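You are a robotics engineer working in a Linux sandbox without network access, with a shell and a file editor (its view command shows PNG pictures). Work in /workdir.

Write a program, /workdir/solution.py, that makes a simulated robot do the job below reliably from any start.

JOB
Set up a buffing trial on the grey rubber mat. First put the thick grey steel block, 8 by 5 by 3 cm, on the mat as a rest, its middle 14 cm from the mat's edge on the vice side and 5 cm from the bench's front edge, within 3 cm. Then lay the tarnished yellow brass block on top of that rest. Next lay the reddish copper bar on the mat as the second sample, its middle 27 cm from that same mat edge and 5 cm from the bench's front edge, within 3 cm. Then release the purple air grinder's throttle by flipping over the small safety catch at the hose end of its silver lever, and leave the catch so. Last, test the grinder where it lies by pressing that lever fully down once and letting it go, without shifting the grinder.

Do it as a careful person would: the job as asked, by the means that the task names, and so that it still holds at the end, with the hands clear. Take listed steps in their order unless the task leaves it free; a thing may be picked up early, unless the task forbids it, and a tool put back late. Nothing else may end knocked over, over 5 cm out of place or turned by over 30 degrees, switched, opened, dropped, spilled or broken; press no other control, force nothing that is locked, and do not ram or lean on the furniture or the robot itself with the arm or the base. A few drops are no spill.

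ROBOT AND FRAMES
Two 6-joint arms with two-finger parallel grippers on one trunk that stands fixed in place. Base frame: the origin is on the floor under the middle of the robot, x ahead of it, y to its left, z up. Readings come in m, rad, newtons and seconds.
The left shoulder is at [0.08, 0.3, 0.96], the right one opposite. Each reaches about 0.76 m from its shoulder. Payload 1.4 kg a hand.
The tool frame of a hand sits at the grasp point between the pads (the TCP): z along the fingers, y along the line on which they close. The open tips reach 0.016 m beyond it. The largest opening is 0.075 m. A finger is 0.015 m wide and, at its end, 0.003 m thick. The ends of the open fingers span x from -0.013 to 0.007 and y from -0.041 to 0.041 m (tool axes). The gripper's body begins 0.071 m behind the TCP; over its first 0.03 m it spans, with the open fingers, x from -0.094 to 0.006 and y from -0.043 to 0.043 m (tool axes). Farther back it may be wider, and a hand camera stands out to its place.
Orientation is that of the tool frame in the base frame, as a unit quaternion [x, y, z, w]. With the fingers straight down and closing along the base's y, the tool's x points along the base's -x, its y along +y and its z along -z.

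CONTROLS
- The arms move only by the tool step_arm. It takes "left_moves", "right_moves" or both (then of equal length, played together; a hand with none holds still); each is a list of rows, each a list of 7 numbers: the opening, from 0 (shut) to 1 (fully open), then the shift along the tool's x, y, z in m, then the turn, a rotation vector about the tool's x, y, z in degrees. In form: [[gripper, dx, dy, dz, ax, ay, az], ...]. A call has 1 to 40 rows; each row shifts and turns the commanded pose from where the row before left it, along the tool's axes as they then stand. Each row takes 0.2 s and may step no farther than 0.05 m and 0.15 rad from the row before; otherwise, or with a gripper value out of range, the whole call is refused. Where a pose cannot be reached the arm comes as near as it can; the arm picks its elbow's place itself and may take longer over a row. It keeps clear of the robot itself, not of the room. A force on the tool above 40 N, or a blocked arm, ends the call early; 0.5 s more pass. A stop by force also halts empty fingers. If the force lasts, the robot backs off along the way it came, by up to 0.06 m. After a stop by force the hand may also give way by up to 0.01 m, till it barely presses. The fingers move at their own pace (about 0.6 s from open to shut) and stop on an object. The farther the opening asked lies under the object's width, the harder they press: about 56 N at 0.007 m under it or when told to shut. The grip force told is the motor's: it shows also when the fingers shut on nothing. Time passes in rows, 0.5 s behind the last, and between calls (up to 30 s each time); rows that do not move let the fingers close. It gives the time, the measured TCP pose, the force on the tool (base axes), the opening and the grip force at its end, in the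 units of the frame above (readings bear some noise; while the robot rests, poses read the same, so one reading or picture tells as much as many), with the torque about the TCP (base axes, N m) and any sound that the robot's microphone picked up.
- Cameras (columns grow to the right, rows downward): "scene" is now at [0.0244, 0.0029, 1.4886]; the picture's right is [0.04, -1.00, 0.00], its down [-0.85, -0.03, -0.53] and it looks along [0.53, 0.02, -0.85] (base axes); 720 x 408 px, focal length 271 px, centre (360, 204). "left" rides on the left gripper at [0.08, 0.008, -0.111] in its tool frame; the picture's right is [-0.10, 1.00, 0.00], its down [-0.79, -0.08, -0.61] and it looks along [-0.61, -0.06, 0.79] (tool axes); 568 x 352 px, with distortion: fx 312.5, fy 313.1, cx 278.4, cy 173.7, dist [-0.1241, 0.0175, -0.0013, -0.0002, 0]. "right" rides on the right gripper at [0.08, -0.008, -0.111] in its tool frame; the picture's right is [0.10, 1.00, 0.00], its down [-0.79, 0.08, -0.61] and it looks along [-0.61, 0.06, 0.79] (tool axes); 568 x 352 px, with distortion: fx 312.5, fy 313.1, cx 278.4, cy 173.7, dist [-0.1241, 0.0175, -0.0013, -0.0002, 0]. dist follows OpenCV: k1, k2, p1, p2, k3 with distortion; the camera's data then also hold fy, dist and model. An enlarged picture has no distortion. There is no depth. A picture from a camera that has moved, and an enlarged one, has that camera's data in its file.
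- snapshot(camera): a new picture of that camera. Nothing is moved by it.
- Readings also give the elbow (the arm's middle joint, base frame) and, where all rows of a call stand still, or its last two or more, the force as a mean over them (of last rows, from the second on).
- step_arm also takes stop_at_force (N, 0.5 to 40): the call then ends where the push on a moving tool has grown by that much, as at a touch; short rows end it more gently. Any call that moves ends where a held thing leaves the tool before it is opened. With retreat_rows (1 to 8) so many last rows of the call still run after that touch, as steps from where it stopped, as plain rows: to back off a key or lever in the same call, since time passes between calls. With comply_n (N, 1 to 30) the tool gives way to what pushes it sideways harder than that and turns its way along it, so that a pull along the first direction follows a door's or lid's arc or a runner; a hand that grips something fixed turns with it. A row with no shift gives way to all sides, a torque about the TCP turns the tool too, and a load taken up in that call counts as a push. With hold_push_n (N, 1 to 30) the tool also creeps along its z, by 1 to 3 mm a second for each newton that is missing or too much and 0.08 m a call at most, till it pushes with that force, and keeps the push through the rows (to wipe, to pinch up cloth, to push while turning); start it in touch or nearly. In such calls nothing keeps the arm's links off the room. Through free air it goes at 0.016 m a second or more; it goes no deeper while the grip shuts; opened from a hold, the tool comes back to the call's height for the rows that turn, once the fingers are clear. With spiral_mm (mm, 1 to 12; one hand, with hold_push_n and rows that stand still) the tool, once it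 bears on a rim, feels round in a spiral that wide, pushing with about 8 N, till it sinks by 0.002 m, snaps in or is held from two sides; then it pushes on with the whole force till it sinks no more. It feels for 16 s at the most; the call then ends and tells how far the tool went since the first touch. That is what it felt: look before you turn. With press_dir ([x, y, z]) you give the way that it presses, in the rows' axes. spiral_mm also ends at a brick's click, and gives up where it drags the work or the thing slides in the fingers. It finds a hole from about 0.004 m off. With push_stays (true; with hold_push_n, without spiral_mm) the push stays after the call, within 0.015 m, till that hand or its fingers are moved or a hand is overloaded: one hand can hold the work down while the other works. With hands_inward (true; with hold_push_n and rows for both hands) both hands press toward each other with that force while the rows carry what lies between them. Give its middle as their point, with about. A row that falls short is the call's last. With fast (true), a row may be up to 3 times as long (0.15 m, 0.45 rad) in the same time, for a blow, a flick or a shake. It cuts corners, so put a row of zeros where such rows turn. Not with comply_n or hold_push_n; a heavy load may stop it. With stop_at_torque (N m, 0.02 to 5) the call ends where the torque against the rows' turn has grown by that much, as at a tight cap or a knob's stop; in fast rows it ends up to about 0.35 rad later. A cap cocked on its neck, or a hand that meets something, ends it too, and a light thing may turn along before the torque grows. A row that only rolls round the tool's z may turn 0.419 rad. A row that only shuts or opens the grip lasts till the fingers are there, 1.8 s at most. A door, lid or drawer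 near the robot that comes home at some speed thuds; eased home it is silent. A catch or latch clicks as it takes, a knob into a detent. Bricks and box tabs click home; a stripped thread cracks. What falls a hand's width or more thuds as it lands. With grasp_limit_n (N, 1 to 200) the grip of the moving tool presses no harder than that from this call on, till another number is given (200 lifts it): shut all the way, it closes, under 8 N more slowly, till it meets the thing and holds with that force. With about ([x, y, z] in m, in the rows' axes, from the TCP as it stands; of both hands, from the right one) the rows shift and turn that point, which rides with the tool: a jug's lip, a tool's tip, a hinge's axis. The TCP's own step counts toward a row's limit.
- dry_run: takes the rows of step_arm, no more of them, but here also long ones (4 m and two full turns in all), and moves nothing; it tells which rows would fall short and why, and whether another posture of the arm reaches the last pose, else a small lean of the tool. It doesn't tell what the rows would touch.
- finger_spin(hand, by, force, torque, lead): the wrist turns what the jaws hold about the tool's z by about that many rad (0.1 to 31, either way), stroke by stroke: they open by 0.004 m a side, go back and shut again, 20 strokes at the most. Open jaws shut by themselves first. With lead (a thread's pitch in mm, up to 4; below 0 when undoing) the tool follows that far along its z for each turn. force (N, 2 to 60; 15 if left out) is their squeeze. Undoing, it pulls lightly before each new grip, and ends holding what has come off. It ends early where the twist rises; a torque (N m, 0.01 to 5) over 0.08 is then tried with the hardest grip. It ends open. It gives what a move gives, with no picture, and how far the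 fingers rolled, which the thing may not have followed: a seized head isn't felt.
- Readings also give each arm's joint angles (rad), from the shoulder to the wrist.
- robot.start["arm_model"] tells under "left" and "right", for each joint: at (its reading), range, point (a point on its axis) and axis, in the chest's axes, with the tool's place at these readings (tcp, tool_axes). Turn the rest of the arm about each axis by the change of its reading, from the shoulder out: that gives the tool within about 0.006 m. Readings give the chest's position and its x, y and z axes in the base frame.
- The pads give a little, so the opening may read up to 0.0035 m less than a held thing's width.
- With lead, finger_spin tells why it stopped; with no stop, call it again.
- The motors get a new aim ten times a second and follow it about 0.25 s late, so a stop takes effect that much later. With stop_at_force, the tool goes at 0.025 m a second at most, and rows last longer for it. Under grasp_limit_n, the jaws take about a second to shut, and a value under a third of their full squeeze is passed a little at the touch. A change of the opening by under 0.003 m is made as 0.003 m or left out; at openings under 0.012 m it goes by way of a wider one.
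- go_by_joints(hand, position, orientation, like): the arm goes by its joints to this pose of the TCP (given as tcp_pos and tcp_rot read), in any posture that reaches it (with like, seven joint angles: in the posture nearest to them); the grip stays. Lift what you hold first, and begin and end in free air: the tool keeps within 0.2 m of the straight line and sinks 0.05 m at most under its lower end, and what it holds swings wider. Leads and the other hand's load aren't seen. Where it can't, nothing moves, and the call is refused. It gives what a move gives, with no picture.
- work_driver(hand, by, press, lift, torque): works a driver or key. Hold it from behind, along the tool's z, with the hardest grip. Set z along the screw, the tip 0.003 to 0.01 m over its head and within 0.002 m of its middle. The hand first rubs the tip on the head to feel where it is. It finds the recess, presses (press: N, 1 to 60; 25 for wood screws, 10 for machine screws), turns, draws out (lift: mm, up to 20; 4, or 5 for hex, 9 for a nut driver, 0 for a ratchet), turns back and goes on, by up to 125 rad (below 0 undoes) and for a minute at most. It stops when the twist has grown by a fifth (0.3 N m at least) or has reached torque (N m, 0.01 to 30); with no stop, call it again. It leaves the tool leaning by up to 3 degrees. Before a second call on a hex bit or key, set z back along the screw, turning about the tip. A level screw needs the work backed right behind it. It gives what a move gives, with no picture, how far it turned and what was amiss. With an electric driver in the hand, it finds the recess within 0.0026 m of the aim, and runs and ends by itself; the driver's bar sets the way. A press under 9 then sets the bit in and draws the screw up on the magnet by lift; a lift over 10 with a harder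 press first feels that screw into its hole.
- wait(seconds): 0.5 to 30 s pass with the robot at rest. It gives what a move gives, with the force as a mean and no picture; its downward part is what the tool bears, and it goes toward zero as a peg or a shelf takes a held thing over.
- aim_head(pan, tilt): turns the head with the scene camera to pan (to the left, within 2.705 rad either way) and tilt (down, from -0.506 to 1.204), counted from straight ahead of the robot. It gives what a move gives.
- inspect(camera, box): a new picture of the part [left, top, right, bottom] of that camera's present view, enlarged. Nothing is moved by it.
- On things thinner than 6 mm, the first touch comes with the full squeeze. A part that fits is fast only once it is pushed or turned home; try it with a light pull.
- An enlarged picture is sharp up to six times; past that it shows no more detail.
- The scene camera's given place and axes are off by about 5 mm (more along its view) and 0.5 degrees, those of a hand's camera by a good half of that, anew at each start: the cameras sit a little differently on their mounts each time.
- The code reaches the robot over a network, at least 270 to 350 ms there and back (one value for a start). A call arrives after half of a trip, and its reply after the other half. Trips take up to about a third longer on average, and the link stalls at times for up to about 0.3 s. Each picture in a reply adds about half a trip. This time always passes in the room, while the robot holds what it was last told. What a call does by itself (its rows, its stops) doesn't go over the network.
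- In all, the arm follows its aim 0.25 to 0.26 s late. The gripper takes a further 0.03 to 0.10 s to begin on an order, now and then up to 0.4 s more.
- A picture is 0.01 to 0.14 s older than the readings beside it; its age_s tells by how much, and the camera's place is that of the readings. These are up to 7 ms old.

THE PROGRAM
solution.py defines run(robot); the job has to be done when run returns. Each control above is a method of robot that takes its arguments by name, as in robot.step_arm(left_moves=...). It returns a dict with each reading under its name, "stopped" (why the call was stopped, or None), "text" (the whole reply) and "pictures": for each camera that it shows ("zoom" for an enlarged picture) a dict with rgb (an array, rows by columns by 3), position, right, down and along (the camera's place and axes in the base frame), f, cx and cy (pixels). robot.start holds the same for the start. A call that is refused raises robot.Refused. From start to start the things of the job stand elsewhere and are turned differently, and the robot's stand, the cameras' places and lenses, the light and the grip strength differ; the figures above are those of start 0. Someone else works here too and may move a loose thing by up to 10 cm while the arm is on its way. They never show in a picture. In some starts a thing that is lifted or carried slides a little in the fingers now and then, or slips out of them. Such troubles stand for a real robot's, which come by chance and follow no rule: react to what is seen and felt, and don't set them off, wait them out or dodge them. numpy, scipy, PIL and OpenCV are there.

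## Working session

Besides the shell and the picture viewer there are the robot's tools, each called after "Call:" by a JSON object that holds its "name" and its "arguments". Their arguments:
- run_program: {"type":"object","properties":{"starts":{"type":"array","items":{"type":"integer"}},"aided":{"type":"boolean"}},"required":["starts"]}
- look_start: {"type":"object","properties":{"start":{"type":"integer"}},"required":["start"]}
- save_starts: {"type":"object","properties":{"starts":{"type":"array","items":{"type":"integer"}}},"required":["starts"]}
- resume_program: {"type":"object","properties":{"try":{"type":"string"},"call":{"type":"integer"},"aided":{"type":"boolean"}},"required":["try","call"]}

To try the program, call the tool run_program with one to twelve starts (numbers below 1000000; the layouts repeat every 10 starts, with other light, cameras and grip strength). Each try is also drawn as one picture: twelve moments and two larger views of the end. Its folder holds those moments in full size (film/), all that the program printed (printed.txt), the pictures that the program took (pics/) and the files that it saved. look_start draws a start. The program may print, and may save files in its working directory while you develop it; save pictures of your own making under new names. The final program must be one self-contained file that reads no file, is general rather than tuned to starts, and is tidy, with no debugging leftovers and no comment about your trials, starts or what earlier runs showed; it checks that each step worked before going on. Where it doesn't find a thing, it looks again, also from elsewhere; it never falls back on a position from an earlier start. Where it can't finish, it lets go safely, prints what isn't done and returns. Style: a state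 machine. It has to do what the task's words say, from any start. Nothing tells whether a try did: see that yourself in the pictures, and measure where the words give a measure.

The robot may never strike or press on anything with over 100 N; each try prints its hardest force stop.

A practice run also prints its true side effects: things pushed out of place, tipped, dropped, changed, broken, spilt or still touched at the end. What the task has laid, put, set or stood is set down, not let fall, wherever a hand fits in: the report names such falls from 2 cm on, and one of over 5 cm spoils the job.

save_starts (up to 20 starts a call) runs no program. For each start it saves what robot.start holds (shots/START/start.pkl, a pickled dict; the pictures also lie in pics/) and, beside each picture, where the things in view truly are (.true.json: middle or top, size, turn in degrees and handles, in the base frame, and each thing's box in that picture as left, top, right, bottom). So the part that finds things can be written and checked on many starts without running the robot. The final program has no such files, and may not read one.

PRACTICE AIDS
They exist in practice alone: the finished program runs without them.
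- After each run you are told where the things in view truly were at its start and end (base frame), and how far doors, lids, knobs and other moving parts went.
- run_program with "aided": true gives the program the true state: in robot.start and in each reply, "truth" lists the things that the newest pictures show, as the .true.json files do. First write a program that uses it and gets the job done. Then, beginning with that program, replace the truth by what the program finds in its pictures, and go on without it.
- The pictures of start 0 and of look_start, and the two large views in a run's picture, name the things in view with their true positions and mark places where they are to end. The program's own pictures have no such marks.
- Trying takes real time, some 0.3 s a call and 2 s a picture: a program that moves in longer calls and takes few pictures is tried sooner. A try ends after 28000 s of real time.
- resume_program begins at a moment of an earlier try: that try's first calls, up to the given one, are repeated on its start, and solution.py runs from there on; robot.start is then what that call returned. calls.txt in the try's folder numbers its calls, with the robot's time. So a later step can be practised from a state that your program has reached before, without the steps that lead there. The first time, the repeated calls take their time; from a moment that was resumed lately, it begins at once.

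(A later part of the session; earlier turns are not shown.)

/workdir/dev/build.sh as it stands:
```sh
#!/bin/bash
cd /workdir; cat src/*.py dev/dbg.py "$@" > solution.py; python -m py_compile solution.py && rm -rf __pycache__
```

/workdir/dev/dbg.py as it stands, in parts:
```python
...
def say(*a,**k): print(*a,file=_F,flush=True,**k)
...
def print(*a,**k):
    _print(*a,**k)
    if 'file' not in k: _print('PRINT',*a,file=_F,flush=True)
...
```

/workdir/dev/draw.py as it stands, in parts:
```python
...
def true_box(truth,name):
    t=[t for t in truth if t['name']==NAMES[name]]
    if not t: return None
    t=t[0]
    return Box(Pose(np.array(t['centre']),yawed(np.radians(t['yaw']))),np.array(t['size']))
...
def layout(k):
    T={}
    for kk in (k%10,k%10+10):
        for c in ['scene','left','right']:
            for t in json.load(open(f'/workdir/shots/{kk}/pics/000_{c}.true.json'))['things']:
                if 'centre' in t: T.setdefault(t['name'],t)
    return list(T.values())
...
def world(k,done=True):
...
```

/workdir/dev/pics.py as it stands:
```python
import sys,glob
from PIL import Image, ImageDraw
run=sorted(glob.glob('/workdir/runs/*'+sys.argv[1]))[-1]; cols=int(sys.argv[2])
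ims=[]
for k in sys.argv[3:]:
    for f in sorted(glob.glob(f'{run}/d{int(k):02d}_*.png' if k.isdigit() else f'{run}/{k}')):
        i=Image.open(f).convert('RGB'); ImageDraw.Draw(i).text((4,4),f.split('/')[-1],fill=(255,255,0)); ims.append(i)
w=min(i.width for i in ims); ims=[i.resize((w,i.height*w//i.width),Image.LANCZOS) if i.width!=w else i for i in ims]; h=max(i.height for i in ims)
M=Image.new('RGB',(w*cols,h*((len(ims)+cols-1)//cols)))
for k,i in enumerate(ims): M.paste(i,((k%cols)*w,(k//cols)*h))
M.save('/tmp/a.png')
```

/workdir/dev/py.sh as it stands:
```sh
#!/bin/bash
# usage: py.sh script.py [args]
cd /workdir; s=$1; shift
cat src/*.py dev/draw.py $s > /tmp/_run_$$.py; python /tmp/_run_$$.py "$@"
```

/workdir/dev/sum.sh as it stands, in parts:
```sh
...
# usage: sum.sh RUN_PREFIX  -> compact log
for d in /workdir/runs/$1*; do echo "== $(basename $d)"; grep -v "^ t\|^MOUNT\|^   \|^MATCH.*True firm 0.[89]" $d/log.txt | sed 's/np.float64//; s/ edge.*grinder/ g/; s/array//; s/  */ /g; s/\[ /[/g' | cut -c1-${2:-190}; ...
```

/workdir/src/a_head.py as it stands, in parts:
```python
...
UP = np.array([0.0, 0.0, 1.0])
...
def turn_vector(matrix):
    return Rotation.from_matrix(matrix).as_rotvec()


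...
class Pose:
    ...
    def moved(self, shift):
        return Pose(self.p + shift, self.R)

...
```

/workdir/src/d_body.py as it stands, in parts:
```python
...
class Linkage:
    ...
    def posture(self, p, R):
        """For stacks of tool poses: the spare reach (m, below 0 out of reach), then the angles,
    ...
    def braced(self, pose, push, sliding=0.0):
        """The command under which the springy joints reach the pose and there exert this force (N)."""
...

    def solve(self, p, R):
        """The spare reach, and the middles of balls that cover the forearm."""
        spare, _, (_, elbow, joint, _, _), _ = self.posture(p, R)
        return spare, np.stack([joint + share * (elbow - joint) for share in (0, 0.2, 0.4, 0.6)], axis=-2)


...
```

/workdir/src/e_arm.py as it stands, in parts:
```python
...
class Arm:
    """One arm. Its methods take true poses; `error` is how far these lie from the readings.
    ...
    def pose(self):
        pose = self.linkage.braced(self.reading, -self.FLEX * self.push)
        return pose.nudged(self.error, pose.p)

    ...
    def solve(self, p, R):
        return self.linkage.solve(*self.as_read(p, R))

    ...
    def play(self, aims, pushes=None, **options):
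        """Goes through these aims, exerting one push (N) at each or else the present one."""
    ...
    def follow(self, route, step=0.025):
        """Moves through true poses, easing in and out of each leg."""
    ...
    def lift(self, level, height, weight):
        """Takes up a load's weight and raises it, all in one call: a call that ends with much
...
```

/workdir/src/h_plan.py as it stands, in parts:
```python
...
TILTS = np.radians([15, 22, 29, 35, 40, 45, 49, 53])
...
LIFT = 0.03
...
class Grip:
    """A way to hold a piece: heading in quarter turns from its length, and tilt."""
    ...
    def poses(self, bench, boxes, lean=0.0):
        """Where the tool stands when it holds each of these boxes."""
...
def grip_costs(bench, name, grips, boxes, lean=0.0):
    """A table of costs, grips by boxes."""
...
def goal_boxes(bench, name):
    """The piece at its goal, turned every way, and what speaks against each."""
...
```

```bash
cd /workdir; grep -n "" runs/026_start5/log.txt | cut -c1-260 | sed -n 1,60p; cat runs/026_start5/calls.txt | cut -c1-200 | sed -n 20,45p
```

```text
1: t  1.1 l set_opening<withdraw n1 p[ 236.8  463.1 1034.8] lag[0.1 0.  0. ][0. 0. 0.] w30.4  
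2: t  5.9 l follow<withdraw n18 p[ 192.5  489.  1060. ] lag[ 0.6  0.6 -0.1][0.3 0.3 0.2] w30.4  
3: t  7.3 l set_opening<begin n1 p[ 192.9  490.  1060.2] lag[1.  1.6 0.1][0.5 0.1 0.4] w74.7  
4:MOUNT d01 left True [ 0.   2.1 -0.5]
5: t  9.6 r set_opening<withdraw n1 p[ 397.9 -299.9  884.2] lag[0.  0.1 0. ][-0.1 -0.  -0. ] w29.9  
6: t 15.8 r follow<withdraw n25 p[ 192.  -488.2 1060.1] lag[0.1 0.2 0. ][-0.3  0.  -0.2] w29.9  
7: t 17.0 r set_opening<begin n1 p[ 192.4 -489.4 1060. ] lag[ 0.5 -1.  -0.1][-0.3  0.  -0.2] w75.0  
8:MOUNT d02 right True [-5.3 -3.1  0.3]
9:    confirm steel 0.86 [0.2 0.2 0. ]
10:    confirm brass 0.93 [-0.   0.2  0. ]
11:    confirm copper 0.92 [ 0.2 -0.2  0. ]
12:SURVEY d03 24s edge [500.3  21.4 880. ] 0.8 vice [ -0.3 322.1  -0. ] grinder (array([158.7, -91.5,  29. ]), '78 roll 0 lean -9') steel[ 40.6 106.   15. ]40 brass[146.4  91.9  10. ]-25 copper[ 78.5 203.4   8. ]0
13:PLAN steel right q 0 tilt 49 lean 0 to [  50. -140.   23.] 83 1s
14: t 33.9 r set_opening<look_out n1 p[ 192.4 -489.9 1060.6] lag[ 0.5 -1.5  0.5][-0.3  0.  -0.2] w75.0  T[540. 121. 895.]
15: t 40.5 r follow<travel n24 p[ 476.4   75.6 1003.7] lag[-0.7  0.5  1.2][ 0.2 -0.2 -0.1] w75.0  T[540. 121. 895.]
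16:MATCH d04 True firm 0.95 err [  0.1  -1.  -10.9][-2.7  1.1  0.9] 1.5s
17:REFIND steel (array([ 0.5, -1. ,  0. ]), np.float64(-0.6), np.float64(0.91))
18:PLAN steel right q 0 tilt 49 lean 0 to [  50. -140.   23.] 83 0s
19: t 44.4 r set_opening<reach n1 p[475.2  75.1 992.2] lag[-2.   1.   0.6][0.1 0.2 0.4] w72.0  T[540. 121. 895.]
20: t 46.4 r follow<travel n4 p[505.2  99.1 927.7] lag[-0.9  0.1 -7. ][-0.7  0.4  0.4] w72.0  T[540. 121. 895.]
21:MATCH d05 True firm 0.95 err [  0.2   1.8 -13.6][-3.   1.4  1.3] 1.2s
22:REFIND steel (array([-0.6, -0.5,  0. ]), np.float64(-0.1), np.float64(0.94))
23: t 49.8 r close_in<approach n5 p[523.7 114.3 924.1] lag[-0.1  1.5  2.2][ 0.2 -0.4  0.2] w72.0  T[540. 121. 895.]
24: t 51.8 r close_in<approach n6 p[534.5 122.2 898. ] lag[-1.4  0.3 -0.3][-0.2  0.2 -0.1] w72.0  T[540. 121. 895.]
25: t 53.4 r close_in<approach n2 p[542.2 128.9 897.2] lag[0.4 1.8 1.6][ 0.2 -0.   0.3] w72.0  T[540. 121. 895.]
26: t 55.0 r close_in<settle n1 p[542.1 128.4 895.4] lag[1.7 2.6 1.4][ 0.5 -0.5  0.2] w72.0  T[540. 121. 895.]
27: t 56.4 r close_in<settle n1 p[540.1 128.  895.8] lag[1.1 3.1 1.9][ 0.3 -0.5  0.2] w72.0  T[540. 121. 895.]
28: t 58.1 r set_opening<grip n1 p[540.1 127.1 895.5] lag[1.1 2.2 1.6][ 0.4 -0.3  0.2] w49.9  T[541. 119. 895.]
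29: t 63.8 r lift<grip n22 p[527.6 115.7 896.2] lag[-12.8 -11.6 -29.1][-4.1  4.9  0. ] w49.9 stopped in row 22 (right hand): the arm was blocked; the commanded pose is now the measured one stops so far: 1 T[527. 107. 895.]
30:PRINT grip: the right arm was stopped in row 22 (right hand): the arm was blocked; the commanded pose is now the measured one
31: t 65.3 r relax<recover n3 p[527.6 115.3 896.6] lag[ 0.  -0.4 -2.9][0. 0. 0.] w49.9  stops so far: 1 T[527. 107. 895.]
32: t 66.5 r set_opening<let_go n1 p[536.7 123.9 910.7] lag[ 9.1  8.2 11.2][ 2.5 -2.9 -0. ] w71.8  stops so far: 1 T[527. 108. 895.]
33: t 68.7 r follow<clear n7 p[518.9 107.7 983.9] lag[10.2  6.8 26.8][ 4.4 -5.2 -0.3] w71.8  stops so far: 1 T[527. 108. 895.]
34: t 75.3 r follow<travel n25 p[ 196.  -483.8  998.9] lag[  3.9   2.8 -47.6][ 4.7 -5.5 -0.4] w71.8  stops so far: 1 T[527. 108. 895.]
35:    confirm steel 0.57 [ 2.6  0.6 -0. ]
36:    confirm steel 0.89 [-0.3 -0.   0. ]
37:    confirm brass 0.93 [-0. -0.  0.]
38:    confirm copper 0.92 [-0. -0. -0.]
39:SURVEY d06 14s edge [500.3  21.4 880. ] 0.8 vice [ -0.3 322.1  -0. ] grinder (array([158.7, -91.5,  29. ]), '78 roll 0 lean -10') steel[27.  92.5 15. ]41 brass[146.4  91.9  10. ]-25 copper[ 78.5 203.4   8. ]0
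40:PLAN steel right q 0 tilt 49 lean 0 to [  50. -140.   23.] 83 1s
41: t 83.5 r set_opening<look_out n1 p[ 195.9 -484.6  999.5] lag[  3.8   2.  -47. ][ 4.5 -5.5 -0.2] w74.9  stops so far: 1 T[527. 108. 895.]
42: t 90.0 r follow<travel n24 p[ 470.8   64.3 1024.9] lag[ 6.9  3.1 22.5][ 4.4 -5.4 -0. ] w74.9  stops so far: 1 T[527. 108. 895.]
43:MATCH d07 True firm 0.96 err [  0.7   0.  -11.6][-2.9  1.2  1.1] 1.3s
44:REFIND steel (array([-0.5,  0.4,  0. ]), np.float64(-0.7), np.float64(0.76))
45:PLAN steel right q 0 tilt 49 lean 0 to [  50. -140.   23.] 83 0s
46: t 93.6 r set_opening<reach n1 p[ 471.5   63.1 1026.8] lag[ 7.1  3.7 22.4][ 4.4 -5.4 -0. ] w71.8  stops so far: 1 T[527. 108. 895.]
47: t 95.4 r follow<travel n4 p[504.4  94.3 962.8] lag[12.6  7.8 28.2][ 4.4 -5.5 -0.2] w71.8  stops so far: 1 T[527. 108. 895.]
48:MATCH d08 True firm 0.94 err [  0.4   2.2 -14.9][-2.8  0.9  0.5] 1.2s
49:REFIND steel (array([-0.2, -0.4,  0. ]), np.float64(-0.3), np.float64(0.93))
50: t 99.7 r close_in<approach n9 p[512.6 106.6 915. ] lag[16.4 13.7 28.2][ 4.6 -5.  -0.1] w71.8  stops so far: 1 T[527. 108. 895.]
51: t101.3 r close_in<approach n4 p[521.4 112.6 901.2] lag[16.1 15.  28.9][ 4.5 -5.2 -0.1] w71.8  stops so far: 1 T[527. 108. 895.]
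52: t102.5 r close_in<approach n2 p[526.7 114.9 896. ] lag[16.5 14.8 29.6][ 4.6 -5.3 -0.3] w71.8  stops so far: 1 T[527. 108. 895.]
53: t104.2 r set_opening<grip n1 p[528.  115.4 896.2] lag[17.8 15.3 29.8][ 4.5 -5.3  0.3] w49.9  stops so far: 1 T[527. 107. 895.]
54: t110.0 r lift<grip n22 p[513.7 102.7 898.2] lag[-12.6 -12.4 -27.1][-3.   3.1  0. ] w49.8 stopped in row 22 (right hand): the arm was blocked; the commanded pose is now the measured one stops so far: 2 T[512.  93. 895.]
55:PRINT grip: the right arm was stopped in row 22 (right hand): the arm was blocked; the commanded pose is now the measured one
56: t111.4 r relax<recover n3 p[513.7 102.6 898.2] lag[ 0.  -0.1 -0. ][0. 0. 0.] w49.9  stops so far: 2 T[512.  93. 895.]
57: t112.6 r set_opening<let_go n1 p[530.4 116.6 929.5] lag[16.7 13.9 31.3][ 4.8 -5.4  0. ] w71.8  stops so far: 2 T[512.  93. 895.]
58: t115.0 r follow<clear n8 p[ 510.8  100.2 1021.6] lag[10.7  8.7 49.3][ 6.7 -7.9 -0.1] w71.8  stops so far: 2 T[512.  93. 895.]
59: t121.5 r follow<travel n25 p[ 201.3 -478.6  980.7] lag[  9.    7.6 -64.5][ 7.  -8.2 -0.2] w71.8  stops so far: 2 T[512.  93. 895.]
60:    confirm steel 0.59 [ 0.4 -1.9 -0. ]
20 40.8 s inspect
21 44.4 s step_arm
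22 46.4 s step_arm
23 46.6 s inspect
24 49.8 s step_arm
25 51.8 s step_arm
26 53.4 s step_arm
27 55.0 s step_arm
28 56.4 s step_arm
29 58.1 s step_arm
30 63.8 s step_arm
31 65.3 s step_arm
32 66.5 s step_arm
33 68.7 s step_arm
34 75.3 s step_arm
35 75.6 s inspect
36 76.1 s inspect
37 77.4 s inspect
38 79.9 s inspect
39 80.5 s inspect
40 81.0 s inspect
41 83.5 s step_arm
42 90.0 s step_arm
43 90.3 s inspect
44 93.6 s step_arm
45 95.4 s step_arm
```

```bash
cd /workdir; ls dev /tmp/*.py; cat > /tmp/t1.py <<'EOF'
b,arms=world(5,False)
arm=arms[1]
box=true_box(layout(5),'steel')
print(box.pose.p,np.degrees(box.pose.yaw))
for arm in arms:
  for q in (0,2):
    for tilt in TILTS:
        g=Grip(arm,q,tilt); p=g.pose(b,box).moved(LIFT*UP)
        if arm.solve(p.p,p.R)[0]<0: continue
        c=arm.linkage.braced(p,9.24*1.055*UP)
        print(arm.side,q,round(np.degrees(tilt)),'spare %.3f'%arm.solve(p.p,p.R)[0],'cmd spare %.3f'%arm.solve(c.p,c.R)[0],'lag %.3f %.3f'%(np.linalg.norm(c.p-p.p),np.linalg.norm(turn_vector(c.R@p.R.T))), grip_costs(b,'steel',[g],[box]))
EOF
dev/py.sh /tmp/t1.py; grep -h "lift<\|relax<lay\|settle<grip" runs/02[56]*/log.txt | cut -c1-200
```

```text
/tmp/_run_1813.py
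/tmp/_run_1836.py
/tmp/_run_1883.py
/tmp/_run_1911.py
/tmp/_run_1933.py
/tmp/_run_1955.py
/tmp/_run_1976.py
/tmp/_run_2122.py
/tmp/_run_2145.py
/tmp/_run_2172.py
/tmp/_run_2308.py
/tmp/_run_2565.py
/tmp/_run_2887.py
/tmp/_run_2966.py
/tmp/_run_3087.py
/tmp/_run_3202.py
/tmp/_run_3273.py
/tmp/_run_3299.py
/tmp/_run_3324.py
/tmp/_run_3408.py
/tmp/_run_3436.py
/tmp/_run_3456.py
/tmp/_run_3499.py
/tmp/_run_3607.py
/tmp/_run_3632.py
/tmp/_run_3765.py
/tmp/_run_4249.py
/tmp/_run_4269.py
/tmp/_run_4295.py
/tmp/_run_4319.py
/tmp/_run_4585.py
/tmp/_run_4628.py
/tmp/e1.py
/tmp/exp.py
/tmp/exp2.py
/tmp/exp_tool.py
/tmp/k.py
/tmp/lib.py
/tmp/t.py
/tmp/t1.py
/tmp/t2.py
/tmp/t3.py
/tmp/t4.py
/tmp/t5.py
/tmp/t6.py
/tmp/x.py
/tmp/y.py

dev:
base.py
build.sh
dbg.py
draw.py
kin.py
lib.py
mont.py
pics.py
py.sh
show.py
sum.sh
t_plan.py
trace.py
util.py
[0.54  0.121 0.895] -142.0
left 2 22 spare 0.004 cmd spare 0.003 lag 0.042 0.118 [[inf]]
left 2 29 spare 0.019 cmd spare 0.016 lag 0.047 0.136 [[1.7998]]
left 2 35 spare 0.031 cmd spare 0.028 lag 0.050 0.150 [[0.3134]]
left 2 40 spare 0.042 cmd spare 0.038 lag 0.053 0.162 [[0.0878]]
left 2 45 spare 0.052 cmd spare 0.048 lag 0.056 0.172 [[0.2216]]
left 2 49 spare 0.060 cmd spare 0.056 lag 0.058 0.179 [[0.3726]]
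left 2 53 spare 0.069 cmd spare 0.064 lag 0.059 0.187 [[0.5626]]
right 2 45 spare 0.007 cmd spare 0.006 lag 0.094 0.258 [[inf]]
right 2 49 spare 0.023 cmd spare 0.020 lag 0.100 0.273 [[1.4662]]
right 2 53 spare 0.038 cmd spare 0.034 lag 0.106 0.287 [[0.5734]]
 t 70.4 l lift<grip n22 p[486.6 161.9 921.4] lag[ 0.6 -0.1 -1.5][-0.1  0.3 -0.1] w49.8  T[491. 155. 922.]
 t 89.9 l relax<lay n20 p[489.9 -69.2 904.7] lag[-1.4  0.5 -2. ][ 0.1  0.2 -0.1] w49.8  T[497. -78. 903.]
 t150.2 l lift<grip n36 p[608.9 166.4 922.4] lag[-1.3 -0.3 -1.9][-0.2 -0.1 -0. ] w29.3  T[622. 166. 903.]
 t166.4 l relax<lay n12 p[496.4 -74.8 946.2] lag[ 5.8 -5.3 14.3][-2.5 -2.3 -0.2] w29.3  T[504. -89. 929.]
 t 66.2 l lift<grip n22 p[488.4 157.  925.9] lag[ 3.4 -0.8  3.3][-0.1 -0.9  0. ] w49.9  T[491. 160. 923.]
 t 84.2 l relax<lay n20 p[499.6 -74.3 907.7] lag[ 2.9 -3.5  2.3][-0.9 -0.6  0.1] w49.9  T[502. -74. 903.]
 t 68.2 l lift<grip n22 p[504.9 205.1 922.9] lag[2.2 1.6 0.1][ 0.4 -0.  -0.1] w50.0  T[511. 207. 921.]
 t 85.1 l relax<lay n20 p[497.5 -33.5 913. ] lag[ 1.5 -2.3  0.7][ 0.1 -0.4 -0.1] w50.0  T[503. -27. 905.]
 t138.1 l lift<grip n15 p[593.5 204.7 920.7] lag[-0.4  0.  -3.9][0.2 0.5 0. ] w29.8  T[606. 210. 911.]
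 t152.4 l relax<lay n11 p[500.7 -30.2 939.5] lag[ 1.6 -2.1  2.6][-0.4 -0.7 -0.1] w29.8  T[507. -30. 929.]
 t202.9 l lift<grip n13 p[550.4 274.9 919.5] lag[-2.  -0.1 -4. ][ 0.2  0.4 -0.1] w24.7  T[564. 282. 911.]
 t218.7 l relax<lay n11 p[ 496.6 -155.   915.7] lag[ 3.7 -5.9  8. ][-1.5 -1.4  0. ] w24.7  T[ 507. -163.  899.]
 t 63.8 r lift<grip n22 p[527.6 115.7 896.2] lag[-12.8 -11.6 -29.1][-4.1  4.9  0. ] w49.9 stopped in row 22 (right hand): the arm was blocked; the commanded pose is now the measured one stops so far: 
 t110.0 r lift<grip n22 p[513.7 102.7 898.2] lag[-12.6 -12.4 -27.1][-3.   3.1  0. ] w49.8 stopped in row 22 (right hand): the arm was blocked; the commanded pose is now the measured one stops so far: 
```

```bash
cd /workdir; rm -f /tmp/_run_*; cat > /tmp/e1.py <<'EOF'
def experiment(robot):
    st=_pk.load(open('/workdir/shots/5/start.pkl','rb'))
    for k in ('arm_model','pictures'): robot.start.setdefault(k,st[k])
    _T['watch']='rough steel block'
    arm=Arm(robot,'right'); arm.opening=0.0
    r=robot.dry_run(right_moves=[[0,0,0,0,0,0,0]]); say(r.keys(), r['text'])
    level=arm.pose
    def lag():
        say('   LAG',np.linalg.norm(arm.command.p-arm.reading.p),np.linalg.norm(turn_vector(arm.command.R@arm.reading.R.T)))
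    try:
        arm.lift(level,0.07,9.24); lag()
        robot.wait(seconds=1); 
        arm.play([arm.aim]*3); lag()
        arm.follow([level.moved(0.04*UP)],0.006); lag()
    except Setback as e:
        say(e); say(arm.reply['text'])
        r=robot.dry_run(right_moves=[[0,0,0,0,0,0,0]]); say(r['text'])
EOF
dev/build.sh /tmp/e1.py
```

```text
(no output)
```

Call:
{"name": "resume_program", "arguments": {"try": "026_start5", "call": 29, "aided": true}}

```text
start 5: the program ran to its end; ended at 70 s after 6 calls; force stops 0; side effects: sawn block is still touched; picture: runs/027_start5/film.png
truly, at the start (base frame, m): rough steel block middle [0.54, 0.121, 0.895], turned -142.0 degrees; rubber bench mat top [0.575, -0.26, 0.888], turned -90.0 degrees; tarnished brass block middle [0.645, 0.107, 0.89], turned -25.0 degrees; tarnished copper bar middle [0.578, 0.218, 0.888], turned 0.0 degrees; throttle safety catch middle [0.643, -0.137, 0.948], turned to -0.0 degrees (shut 0.0, open 65.0); throttle lever middle [0.651, -0.099, 0.942], turned to -0.0 degrees (shut 0.0, open 10.0); vice handle middle [0.374, 0.338, 0.933], turned to -39.4 degrees (shut 0.0, open 360.0); vice tommy bar middle [0.371, 0.38, 0.882], slid to -0.0 (shut 0.0, open 0.132); lamp power switch middle [0.479, -0.1, 0.767], turned to 14.0 degrees (shut -14.0, open 14.0); air hose coupler middle [0.63, -0.197, 0.908], turned -12.0 degrees; coupler locking sleeve middle [0.634, -0.176, 0.908], slid to -0.0 (shut 0.0, open 0.005); vice jaw middle [0.468, 0.338, 0.955], slid to -0.0004 (shut -0.036, open 0.07); aluminium workpiece middle [0.48, 0.335, 1.023], turned -90.0 degrees; rubber bench mat middle [0.731, -0.344, 0.884], turned -91.0 degrees; air die grinder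 middle [0.652, -0.093, 0.912], turned -12.0 degrees; grinder spindle middle [0.681, 0.036, 0.909], turned to 0.0 degrees (shut 0.0, open 360.0)
truly, at the end (base frame, m): rough steel block middle [0.524, 0.104, 0.895], turned -142.0 degrees; rubber bench mat top [0.575, -0.26, 0.888], turned -90.0 degrees; tarnished brass block middle [0.645, 0.107, 0.89], turned -25.0 degrees; tarnished copper bar middle [0.578, 0.218, 0.888], turned 0.0 degrees; throttle safety catch middle [0.643, -0.137, 0.948], turned to -0.0 degrees (shut 0.0, open 65.0); throttle lever middle [0.651, -0.099, 0.942], turned to -0.0 degrees (shut 0.0, open 10.0); fine buffing disc middle [0.685, 0.057, 0.909], turned -12.0 degrees; grinder spindle middle [0.681, 0.036, 0.909], turned to 0.0 degrees (shut 0.0, open 360.0); air die grinder middle [0.652, -0.093, 0.912], turned -12.0 degrees; lamp power switch middle [0.479, -0.1, 0.767], turned to 14.0 degrees (shut -14.0, open 14.0); vice jaw middle [0.468, 0.338, 0.955], slid to -0.0004 (shut -0.036, open 0.07); steel bushing middle [0.775, 0.038, 0.888], turned -90.0 degrees; aluminium workpiece middle [0.48, 0.335, 1.023], turned -90.0 degrees; vice handle middle [0.374, 0.338, 0.933], turned to -39.4 degrees (shut 0.0, open 360.0); vice tommy bar middle [0.371, 0.38, 0.882], slid to -0.0 (shut 0.0, open 0.132); drilled steel strap middle [0.821, 0.083, 0.881], turned -129.0 degrees
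truly, parts that move: throttle safety catch turns from 0 (shut) to 65 (open) degrees: -0 at the start, -0 to -0 on the way, -0 at the end; throttle lever turns from 0 (shut) to 10 (open) degrees: -0 at the start, -0 to -0 on the way, -0 at the end; vice handle turns from 0 (shut) to 360 (open) degrees: -39.4 at the start, -39.4 to -39.4 on the way, -39.4 at the end; vice tommy bar slides from 0 (shut) to 132 (open) mm: -0 at the start, -0 to -0 on the way, -0 at the end; lamp power switch turns from -14 (shut) to 14 (open) degrees: 14 at the start, 14 to 14 on the way, 14 at the end; coupler locking sleeve slides from 0 (shut) to 5 (open) mm: -0 at the start, -0 to -0 on the way, -0 at the end; vice jaw slides from -36 (shut) to 70 (open) mm: -0.4 at the start, -0.4 to -0.4 on the way, -0.4 at the end; grinder spindle turns from 0 (shut) to 360 (open) degrees: 0 at the start, 0 to 0 on the way, 0 at the end
```

```bash
cd /workdir; cat $(ls -d runs/* | tail -1)/log.txt | cut -c1-400
```

```text
dict_keys(['stopped', 'text', 'every row is in reach', 'truth', 'pictures']) every row is in reach
 t 63.7 r lift<experiment n22 p[540.5 123.  983.5] lag[ 2.  -1.2  9.3][ 0.4 -0.7 -0.3] w49.9  T[542. 120. 971.]
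   LAG 0.08297758023523566 0.2451649844746378
 t 66.9 r experiment<run n3 p[540.  122.8 983.1] lag[ 1.5 -1.4  8.9][ 0.3 -0.7 -0.4] w49.9  T[541. 119. 971.]
   LAG 0.08350555581989601 0.24753971304196257
 t 69.4 r follow<experiment n6 p[524.7 110.3 910. ] lag[-15.1 -15.1 -39.1][-5.3  6.1 -0.1] w49.8 stopped in row 6 (right hand): the arm was blocked; the commanded pose is now the measured one stops so far: 1 T[523. 104. 895.]
the right arm was stopped in row 6 (right hand): the arm was blocked; the commanded pose is now the measured one
clock: 69.4
left_tcp_pos: [0.1934, 0.4917, 1.0614]
left_tcp_rot: [-0.458, 0.871, 0.086, 0.156]
left_ft_force: [0.3, 0.1, 0.4]
left_ft_torque: [0.01, -0.01, -0.01]
left_width: 0.0747
left_finger_force: 0.0
left_joint angles: [-0.956, -0.255, 0.0, 1.716, 1.323, 1.581, 0.009]
left_elbow: [0.033, 0.262, 1.2151]
right_tcp_pos: [0.5247, 0.1103, 0.91]
right_tcp_rot: [-0.298, 0.879, 0.129, 0.349]
right_ft_force: [0.9, 0.4, -2.1]
right_ft_torque: [-0.02, 0.13, 0.02]
right_width: 0.0498
right_finger_force: 51.1
right_joint angles: [0.728, 0.944, 0.0, 0.867, 0.569, 1.606, 0.063]
right_elbow: [0.235, -0.1439, 1.1151]
right joints allow a turn about the tool's z of: [1.92, -2.094]
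chest position: [-0.0, -0.0, 0.9601]
chest axes: [[1.0, 0.0, 0.0], [0.0, 1.0, 0.0], [0.0, 0.0, 1.0]]
head pan, tilt: [0.002, 0.85]
stops so far: 1
stopped in row 6 (right hand): the arm was blocked; the commanded pose is now the measured one
every row is in reach
```

```bash
cd /workdir; cat > /tmp/e1.py <<'EOF'
def experiment(robot):
    st=_pk.load(open('/workdir/shots/5/start.pkl','rb'))
    for k in ('arm_model','pictures'): robot.start.setdefault(k,st[k])
    _T['watch']='rough steel block'
    arm=Arm(robot,'right'); arm.opening=0.0
    level=arm.pose
    def lag():
        a=arm.linkage.posture(arm.command.p,arm.command.R)[1]; b=arm.linkage.posture(arm.reading.p,arm.reading.R)[1]
        say('   LAG %.3f %.3f'%(np.linalg.norm(arm.command.p-arm.reading.p),np.linalg.norm(turn_vector(arm.command.R@arm.reading.R.T))),(a-b)*1000,arm.reply['right_ft_force'])
    try:
        arm.lift(level,0.07,9.24); lag()
        for z in (0.08,0.07,0.06,0.055,0.05,0.045,0.04,0.035,0.03,0.025,0.02,0.025,0.03):
            arm.follow([level.moved(z*UP)],0.006); lag()
    except Setback as e:
        say(e)
EOF
dev/build.sh /tmp/e1.py
```

```text
(no output)
```

Call:
{"name": "resume_program", "arguments": {"try": "026_start5", "call": 29, "aided": true}}

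```text
start 5: the program ran to its end; ended at 70 s after 5 calls; force stops 0; side effects: sawn block is still touched; picture: runs/028_start5/film.png
truly, at the start (base frame, m): rough steel block middle [0.54, 0.121, 0.895], turned -142.0 degrees; rubber bench mat top [0.575, -0.26, 0.888], turned -90.0 degrees; tarnished brass block middle [0.645, 0.107, 0.89], turned -25.0 degrees; tarnished copper bar middle [0.578, 0.218, 0.888], turned 0.0 degrees; throttle safety catch middle [0.643, -0.137, 0.948], turned to -0.0 degrees (shut 0.0, open 65.0); throttle lever middle [0.651, -0.099, 0.942], turned to -0.0 degrees (shut 0.0, open 10.0); vice handle middle [0.374, 0.338, 0.933], turned to -39.4 degrees (shut 0.0, open 360.0); vice tommy bar middle [0.371, 0.38, 0.882], slid to -0.0 (shut 0.0, open 0.132); lamp power switch middle [0.479, -0.1, 0.767], turned to 14.0 degrees (shut -14.0, open 14.0); air hose coupler middle [0.63, -0.197, 0.908], turned -12.0 degrees; coupler locking sleeve middle [0.634, -0.176, 0.908], slid to -0.0 (shut 0.0, open 0.005); vice jaw middle [0.468, 0.338, 0.955], slid to -0.0004 (shut -0.036, open 0.07); aluminium workpiece middle [0.48, 0.335, 1.023], turned -90.0 degrees; rubber bench mat middle [0.731, -0.344, 0.884], turned -91.0 degrees; air die grinder middle [0.652, -0.093, 0.912], turned -12.0 degrees; grinder spindle middle [0.681, 0.036, 0.909], turned to 0.0 degrees (shut 0.0, open 360.0)
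truly, at the end (base frame, m): rough steel block middle [0.521, 0.101, 0.897], turned -142.0 degrees; rubber bench mat top [0.575, -0.26, 0.888], turned -90.0 degrees; tarnished brass block middle [0.645, 0.107, 0.89], turned -25.0 degrees; tarnished copper bar middle [0.578, 0.218, 0.888], turned 0.0 degrees; throttle lever middle [0.651, -0.099, 0.942], turned to -0.0 degrees (shut 0.0, open 10.0); fine buffing disc middle [0.685, 0.057, 0.909], turned -12.0 degrees; grinder spindle middle [0.681, 0.036, 0.909], turned to 0.0 degrees (shut 0.0, open 360.0); air die grinder middle [0.652, -0.093, 0.912], turned -12.0 degrees; lamp power switch middle [0.479, -0.1, 0.767], turned to 14.0 degrees (shut -14.0, open 14.0); vice jaw middle [0.468, 0.338, 0.955], slid to -0.0004 (shut -0.036, open 0.07); steel bushing middle [0.775, 0.038, 0.888], turned -90.0 degrees; aluminium workpiece middle [0.48, 0.335, 1.023], turned -90.0 degrees; vice handle middle [0.374, 0.338, 0.933], turned to -39.4 degrees (shut 0.0, open 360.0); vice tommy bar middle [0.371, 0.38, 0.882], slid to -0.0 (shut 0.0, open 0.132); coupler locking sleeve middle [0.634, -0.176, 0.908], slid to -0.0 (shut 0.0, open 0.005); drilled steel strap middle [0.821, 0.083, 0.881], turned -129.0 degrees
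truly, parts that move: throttle safety catch turns from 0 (shut) to 65 (open) degrees: -0 at the start, -0 to -0 on the way, -0 at the end; throttle lever turns from 0 (shut) to 10 (open) degrees: -0 at the start, -0 to -0 on the way, -0 at the end; vice handle turns from 0 (shut) to 360 (open) degrees: -39.4 at the start, -39.4 to -39.4 on the way, -39.4 at the end; vice tommy bar slides from 0 (shut) to 132 (open) mm: -0 at the start, -0 to -0 on the way, -0 at the end; lamp power switch turns from -14 (shut) to 14 (open) degrees: 14 at the start, 14 to 14 on the way, 14 at the end; coupler locking sleeve slides from 0 (shut) to 5 (open) mm: -0 at the start, -0 to -0 on the way, -0 at the end; vice jaw slides from -36 (shut) to 70 (open) mm: -0.4 at the start, -0.4 to -0.4 on the way, -0.4 at the end; grinder spindle turns from 0 (shut) to 360 (open) degrees: 0 at the start, 0 to 0 on the way, 0 at the end
```

```bash
cd /workdir; cat $(ls -d runs/* | tail -1)/log.txt | cut -c1-200
```

```text
 t 63.5 r lift<experiment n22 p[540.6 123.1 984. ] lag[ 2.1 -1.1  9.8][ 0.3 -0.7 -0.4] w49.9  T[542. 120. 972.]
   LAG 0.082 0.248 [ -59.4  -26.  -162.     4.5   -1.4] [-13.0, -11.9, -14.7]
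 t 64.9 r follow<experiment n3 p[541.4 123.4 993.2] lag[ 2.9 -0.9  9. ][ 0.3 -0.6 -0.5] w49.9  T[542. 120. 981.]
   LAG 0.082 0.247 [ -69.4   -9.9 -167.5    4.9   -0.1] [-8.2, -6.9, -11.7]
 t 66.5 r follow<experiment n3 p[542.3 123.7 975.4] lag[ 3.9 -0.5  1.2][ 0.  -0.4 -0.3] w49.9  T[543. 120. 960.]
   LAG 0.110 0.302 [-108.6   -9.9 -183.8    2.3   -3.2] [17.1, 14.6, -5.9]
 t 67.9 r follow<experiment n3 p[542.1 124.2 969.4] lag[3.7 0.  5.2][ 0.5 -0.9 -0.3] w49.9  T[543. 121. 955.]
   LAG 0.107 0.291 [ -94.4  -28.1 -168.4    3.5   -2.3] [14.5, 12.6, -4.4]
 t 69.4 r follow<experiment n1 p[522.1 108.2 912.3] lag[-17.7 -17.2 -51.8][-6.6  7.4 -0.2] w49.9 stopped in row 1 (right hand): the arm was blocked; the commanded pose is now the measured one stops so
the right arm was stopped in row 1 (right hand): the arm was blocked; the commanded pose is now the measured one
```

```bash
cd /workdir; python - <<'EOF'
import re
s=open('src/d_body.py').read()
s=s.replace('''    def solve(self, p, R):
        """The spare reach, and the middles''','''    def sag(self, p, R, weight):
        """For stacks of tool poses, how far at most the tool hangs below its command under a load."""
        _, _, places, axes = self.posture(p, R)
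        motions = np.moveaxis(np.cross(axes, p - np.array(places)), 0, -2)
        levers = motions[..., 2]
        angles = (1.12 * weight / self.STIFFNESS + self.FRICTION_BY_REACH)[1:] * levers + self.FRICTION[1:] * np.sign(levers)
        return np.linalg.norm((angles[..., None] * motions).sum(axis=-2), axis=-1)

    def solve(self, p, R):
        """The spare reach, and the middles''')
open('src/d_body.py','w').write(s)
EOF
cat > /tmp/t1.py <<'EOF'
for k in (0,2,3,5):
  b,arms=world(k,False)
  src=true_box(layout(k),'steel')
  tg,_=goal_boxes(b,'steel')
  for arm in arms:
    for nm,boxes in (('src',[src]),('goal',tg)):
      out=[]
      for tilt in TILTS:
        best=None
        for q in (0,2):
          g=Grip(arm,q,tilt); p,R=g.poses(b,boxes); c=grip_costs(b,'steel',[g],boxes)[0]
          i=c.argmin()
          if np.isfinite(c[i]) and (best is None or c[i]<best[0]): best=(c[i],arm.linkage.sag(p+LIFT*UP,R,9.24)[i])
        if best: out.append('%d:%.0f(%.1f)'%(np.degrees(tilt),best[1]*1000,best[0]))
      print(k,arm.side,nm,*out)
EOF
dev/py.sh /tmp/t1.py; grep -h "^PLAN steel" runs/02[56]*/log.txt | uniq
```

```text
0 left src 14:39(0.3) 22:45(5.6)
0 left goal 22:60(1.2) 29:65(0.0) 35:70(0.0) 40:75(0.1) 45:79(0.2) 49:82(0.4) 53:85(0.6)
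0 right src
0 right goal 14:47(1.6) 22:54(0.1) 29:61(0.0) 35:68(0.0) 40:73(0.1) 45:78(0.2) 49:81(0.4) 53:84(0.6)
2 left src 14:46(0.3) 22:54(0.1) 29:63(0.0) 35:71(0.0) 40:78(0.1) 45:84(0.2) 49:89(0.4) 53:93(0.6)
2 left goal 29:74(2.0) 35:82(0.0) 40:81(0.1) 45:87(0.2) 49:90(0.4) 53:94(0.6)
2 right src
2 right goal 22:61(3.2) 29:71(0.0) 35:74(0.0) 40:80(0.1) 45:85(0.2) 49:89(0.4) 53:93(0.6)
3 left src 14:44(0.4) 22:49(0.1) 29:54(0.0) 35:58(0.0) 40:62(0.1) 45:65(0.2) 49:67(0.4) 53:68(0.6)
3 left goal 35:87(2.4) 40:96(0.1) 45:96(0.2) 49:92(0.4) 53:96(0.6)
3 right src 45:109(2.5) 49:115(0.7) 53:121(0.6)
3 right goal 14:49(4.1) 22:59(0.2) 29:65(0.0) 35:73(0.0) 40:79(0.1) 45:84(0.2) 49:89(0.4) 53:92(0.6)
5 left src 29:59(1.8) 35:63(0.3) 40:66(0.1) 45:69(0.2) 49:71(0.4) 53:73(0.6)
5 left goal 53:126(1.8)
5 right src 49:118(1.5) 53:125(0.6)
5 right goal 22:60(2.8) 29:70(0.0) 35:78(0.0) 40:85(0.1) 45:91(0.2) 49:96(0.4) 53:101(0.6)
PLAN steel left q 2 tilt 22 lean 6 to [  50. -140.   23.] 104 1s
PLAN steel right q 0 tilt 49 lean 0 to [  50. -140.   23.] 83 1s
PLAN steel left q 0 tilt 53 lean 0 to [  56. -140.   23.] -44 1s
PLAN steel left q 0 tilt 53 lean -6 to [  56. -140.   23.] -44 1s
PLAN steel left q 0 tilt 45 lean 0 to [  50. -140.   23.] -83 1s
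PLAN steel left q 0 tilt 49 lean 0 to [  50. -140.   23.] -83 0s
PLAN steel left q 2 tilt 49 lean 0 to [  50. -140.   23.] 97 1s
PLAN steel left q 2 tilt 45 lean 0 to [  50. -140.   23.] 97 0s
PLAN steel left q 0 tilt 40 lean 0 to [  50. -140.   23.] -82 1s
PLAN steel left q 0 tilt 45 lean 0 to [  50. -140.   23.] -82 0s
PLAN steel right q 0 tilt 49 lean 0 to [  50. -140.   23.] 83 1s
PLAN steel right q 0 tilt 49 lean 0 to [  50. -140.   23.] 83 0s
PLAN steel right q 0 tilt 49 lean 0 to [  50. -140.   23.] 83 1s
PLAN steel right q 0 tilt 49 lean 0 to [  50. -140.   23.] 83 0s
PLAN steel right q 0 tilt 45 lean 0 to [  50. -140.   23.] 76 1s
```

```bash
cd /workdir; for s in 3 31 32; do echo == $s; grep -v "^ t\|^MOUNT" runs/026_start$s/log.txt | sed 's/np.float64//g; s/ edge.*grinder/ g/; s/array//; s/  */ /g; s/\[ /[/g' | cut -c1-170 | head -${N:-34}; done
```

```text
== 3
 confirm steel 0.7 [-0.7 0.9 0. ]
 confirm steel 0.7 [-1.1 1.4 0. ]
 confirm steel 0.53 [2.3 -0.8 0. ]
 confirm steel 0.5 [0.1 -0. 0. ]
 confirm steel 0.5 [-0.9 0.1 0. ]
 confirm steel 0.43 [-3.1 1. 0. ]
 confirm brass 0.92 [0. 0. 0.]
 confirm copper 0.92 [-0.4 -0.5 0. ]
SURVEY d03 40s g (([158.1, -90.1, 29. ]), '77 roll 0 lean -15') steel[42.9 88.1 15. ]33 brass[168.9 98.4 10. ]36 copper[79.3 200.7 8. ]-1
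PLAN steel left q 0 tilt 45 lean 0 to [50. -140. 23.] -83 1s
MATCH d04 True firm 0.95 err [-5.3 3. 3.1][-0. -1.9 0.2] 1.6s
REFIND steel (([-0.5, 0.4, 0. ]), (1.0), (0.93))
PLAN steel left q 0 tilt 49 lean 0 to [50. -140. 23.] -83 0s
MATCH d05 True firm 0.97 err [-5.6 3.5 3.8][-0.2 -1.9 0.3] 1.5s
REFIND steel (([-0.6, 0.5, 0. ]), (1.1), (0.97))
LOAD d06 [1.2 -0.9 -0.8] [-0. 0. -0.] 0.95
MATCH d07 True firm 0.97 err [-8.6 6.2 0.8][0.2 -1.9 0.4] 0.9s
 confirm steel 0.68 [-0.3 -4.3 0. ]
 confirm steel 0.67 [0.1 0.6 0. ]
 confirm steel 0.69 [7.9 0.8 0. ]
 confirm steel 0.54 [1.8 -0.6 0. ]
 confirm steel 0.5 [-0.4 -0.1 -0. ]
 confirm steel 0.44 [-5.4 0.3 0. ]
 confirm steel 0.45 [-2.4 1.3 0. ]
 confirm brass 0.92 [0. -0. -0.]
 confirm copper 0.92 [0. 0.1 0. ]
SURVEY d08 33s g (([158.1, -90.1, 29. ]), '77 roll 0 lean -14') steel[49.8 -144.4 23. ]-83 brass[168.9 98.4 10. ]36 copper[79.3 200.8 8. ]-1
PLAN brass left q 0 tilt 53 lean -20 to [49.8 -144.4 48. ] -76 4s
MATCH d09 True firm 0.95 err [-6.8 2.9 3.4][0.2 -1.8 0.5] 1.3s
REFIND brass (([0.3, 0.2, -0. ]), (-0.3), (0.95))
PLAN brass left q 0 tilt 49 lean -20 to [49.8 -144.4 48. ] -76 2s
MATCH d10 True firm 0.96 err [-9.2 1.7 4.7][-0.1 -1.8 0.1] 1.1s
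REFIND brass (([0.2, 0.4, 0. ]), (0.3), (0.95))
LOAD d11 [0. 0. 0.] [0. 0. 0.] 0.16
== 31
 confirm steel 0.88 [0.1 -0.1 -0. ]
 confirm brass 0.94 [0.1 0. -0. ]
 confirm copper 0.9 [-0.1 0.1 -0. ]
SURVEY d03 24s g (([155.2, -88.6, 29. ]), '77 roll -2 lean -13') steel[38. 91.9 15. ]-40 brass[169.8 115.2 10. ]45 copper[136.4 192.1 8. ]0
PLAN steel left q 2 tilt 49 lean 0 to [50. -140. 23.] 97 1s
MATCH d04 True firm 0.88 err [0.5 1. -13.7][1.1 4.1 -0.8] 2.1s
REFIND steel (([-0.6, 0.1, 0. ]), (-0.5), (0.91))
PLAN steel left q 2 tilt 45 lean 0 to [50. -140. 23.] 97 0s
MATCH d05 True firm 0.89 err [3.7 0.4 -17.3][1.3 4.4 -0.6] 1.9s
REFIND steel (([-0.3, -0.2, 0. ]), (-0.5), (0.9))
LOAD d06 [-1.3 -2.9 -1.7] [0. -0.4 -0. ] 0.86
MATCH d07 True firm 0.89 err [5.3 10. -13.5][2.5 3.9 -0.8] 0.9s
 confirm steel 0.69 [1.6 1.6 -0. ]
 confirm steel 0.7 [0.1 0.5 -0. ]
 confirm steel 0.68 [-0.2 -0.1 -0. ]
 confirm steel 0.53 [-1.4 0.2 0. ]
 confirm steel 0.51 [-0.8 4.5 0. ]
 confirm steel 0.37 [-2.3 -0.3 0. ]
 confirm steel 0.27 [-0.1 -0.3 0. ]
 confirm brass 0.94 [0.1 0. 0. ]
 confirm copper 0.9 [-0.1 -0. -0. ]
SURVEY d08 29s g (([155.2, -88.6, 29. ]), '77 roll -2 lean -13') steel[51.6 -138.3 23. ]-82 brass[169.8 115.2 10. ]45 copper[136.4 192.1 8. ]0
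PLAN brass left q 3 tilt 29 lean 6 to [60. 60. 10.] 30 4s
MATCH d09 True firm 0.89 err [-21.8 6.8 -50.3][2.2 12.3 -1. ] 1.7s
REFIND brass (([0.6, -0.1, -0. ]), (-0.3), (0.96))
PLAN brass left q 0 tilt 45 lean -12 to [51.6 -138.3 48. ] -67 3s
MATCH d10 False firm 0.53 err [-21.8 6.8 -50.3][2.2 12.3 -1. ] 1.0s
PRINT reach: the hand's picture does not match the bench
 confirm steel 0.69 [-0.1 -0.1 0. ]
 confirm steel 0.71 [0.1 0.8 -0. ]
 confirm steel 0.7 [-0. 0. -0.]
 confirm steel 0.52 [-0.4 0.4 0. ]
 confirm steel 0.51 [-0.8 5. 0. ]
 confirm steel 0.37 [-1.7 -0.1 0. ]
== 32
 confirm steel 0.72 [0.3 -2.3 0. ]
 confirm steel 0.4 [0.1 -0.4 0. ]
 confirm steel 0.49 [1.9 -0.4 0. ]
 confirm steel 0.37 [0.5 -4.1 -0. ]
 confirm steel 0.46 [0.7 -0.6 0. ]
 confirm steel 0.43 [-0.8 -1.3 0. ]
 confirm brass 0.91 [-1. 0.1 0. ]
 confirm copper 0.91 [-0. 0.1 0. ]
SURVEY d03 40s g (([155.8, -90.5, 29. ]), '78 roll -1 lean -12') steel[61.5 91. 15. ]7 brass[153.1 91.1 10. ]-0 copper[117.8 164.2 8. ]0
PLAN steel left q 0 tilt 40 lean 0 to [50. -140. 23.] -82 1s
MATCH d04 True firm 0.93 err [-9.2 -1.9 -0.4][-2. 0.4 -0.1] 1.9s
REFIND steel (([-0.2, 0.2, 0. ]), (0.6), (0.91))
PLAN steel left q 0 tilt 45 lean 0 to [50. -140. 23.] -82 0s
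MATCH d05 True firm 0.96 err [-9.6 -1.7 -0.5][-1.6 0.1 -0.3] 1.9s
REFIND steel (([-0.2, -0.2, -0. ]), (-0.2), (0.94))
LOAD d06 [-0.9 2.2 -4.7] [-0. -4.2 0. ] 0.87
MATCH d07 True firm 0.89 err [-6.5 2.4 2.3][-1.6 -0. 0.1] 0.8s
 confirm steel 0.7 [3.9 -3.4 0. ]
 confirm steel 0.69 [-0.5 0.6 0. ]
 confirm steel 0.7 [-0.7 0.6 0. ]
 confirm steel 0.54 [-0.3 0. -0. ]
 confirm steel 0.51 [1.4 1.7 -0. ]
 confirm steel 0.44 [-5.1 1.2 0. ]
 confirm steel 0.27 [-1.3 1.2 0. ]
 confirm brass 0.9 [2.3 0.4 0. ]
 confirm copper 0.91 [-0. -0. -0.]
SURVEY d08 30s g (([155.8, -90.5, 29. ]), '78 roll -0 lean -12') steel[53.9 -143.4 23. ]-82 brass[155.4 91.4 10. ]0 copper[117.8 164.1 8. ]0
PLAN brass left q 0 tilt 45 lean -6 to [53.9 -143.4 48. ] -75 1s
MATCH d09 True firm 0.94 err [-8.4 -0.4 0.4][-1.8 0.6 -0.3] 1.6s
REFIND brass (([0.6, 0.1, -0. ]), (-0.1), (0.97))
PLAN brass left q 0 tilt 45 lean -6 to [53.9 -143.4 48. ] -75 1s
MATCH d10 True firm 0.97 err [-11. -2.5 0.4][-1.3 0.5 -0.2] 1.6s
REFIND brass (([0. , 0.4, -0. ]), (0.5), (0.97))
LOAD d11 [-1.2 1.3 -0.9] [-0. -2.6 0. ] 0.99
```

```bash
cd /workdir; python dev/pics.py 026_start31 2 8 9 10 && cp /tmp/a.png /tmp/b.png; python dev/pics.py 026_start3 2 10 11 12 13; ls runs/026_start3/pics | head -60 | tr '\n' ' '
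```

```text
000_left.json 000_left.png 000_right.json 000_right.png 000_scene.json 000_scene.png 005_zoom.json 005_zoom.png 010_zoom.json 010_zoom.png 012_scene.json 012_scene.png 013_zoom.json 013_zoom.png 014_zoom.json 014_zoom.png 015_zoom.json 015_zoom.png 016_zoom.json 016_zoom.png 017_zoom.json 017_zoom.png 019_zoom.json 019_zoom.png 020_zoom.json 020_zoom.png 021_zoom.json 021_zoom.png 022_zoom.json 022_zoom.png 024_zoom.json 024_zoom.png 025_zoom.json 025_zoom.png 026_zoom.json 026_zoom.png 031_zoom.json 031_zoom.png 035_zoom.json 035_zoom.png 045_zoom.json 045_zoom.png 057_zoom.json 057_zoom.png 058_zoom.json 058_zoom.png 059_zoom.json 059_zoom.png 060_zoom.json 060_zoom.png 061_zoom.json 061_zoom.png 063_zoom.json 063_zoom.png 064_zoom.json 064_zoom.png 065_zoom.json 065_zoom.png 067_zoom.json 067_zoom.png 
```

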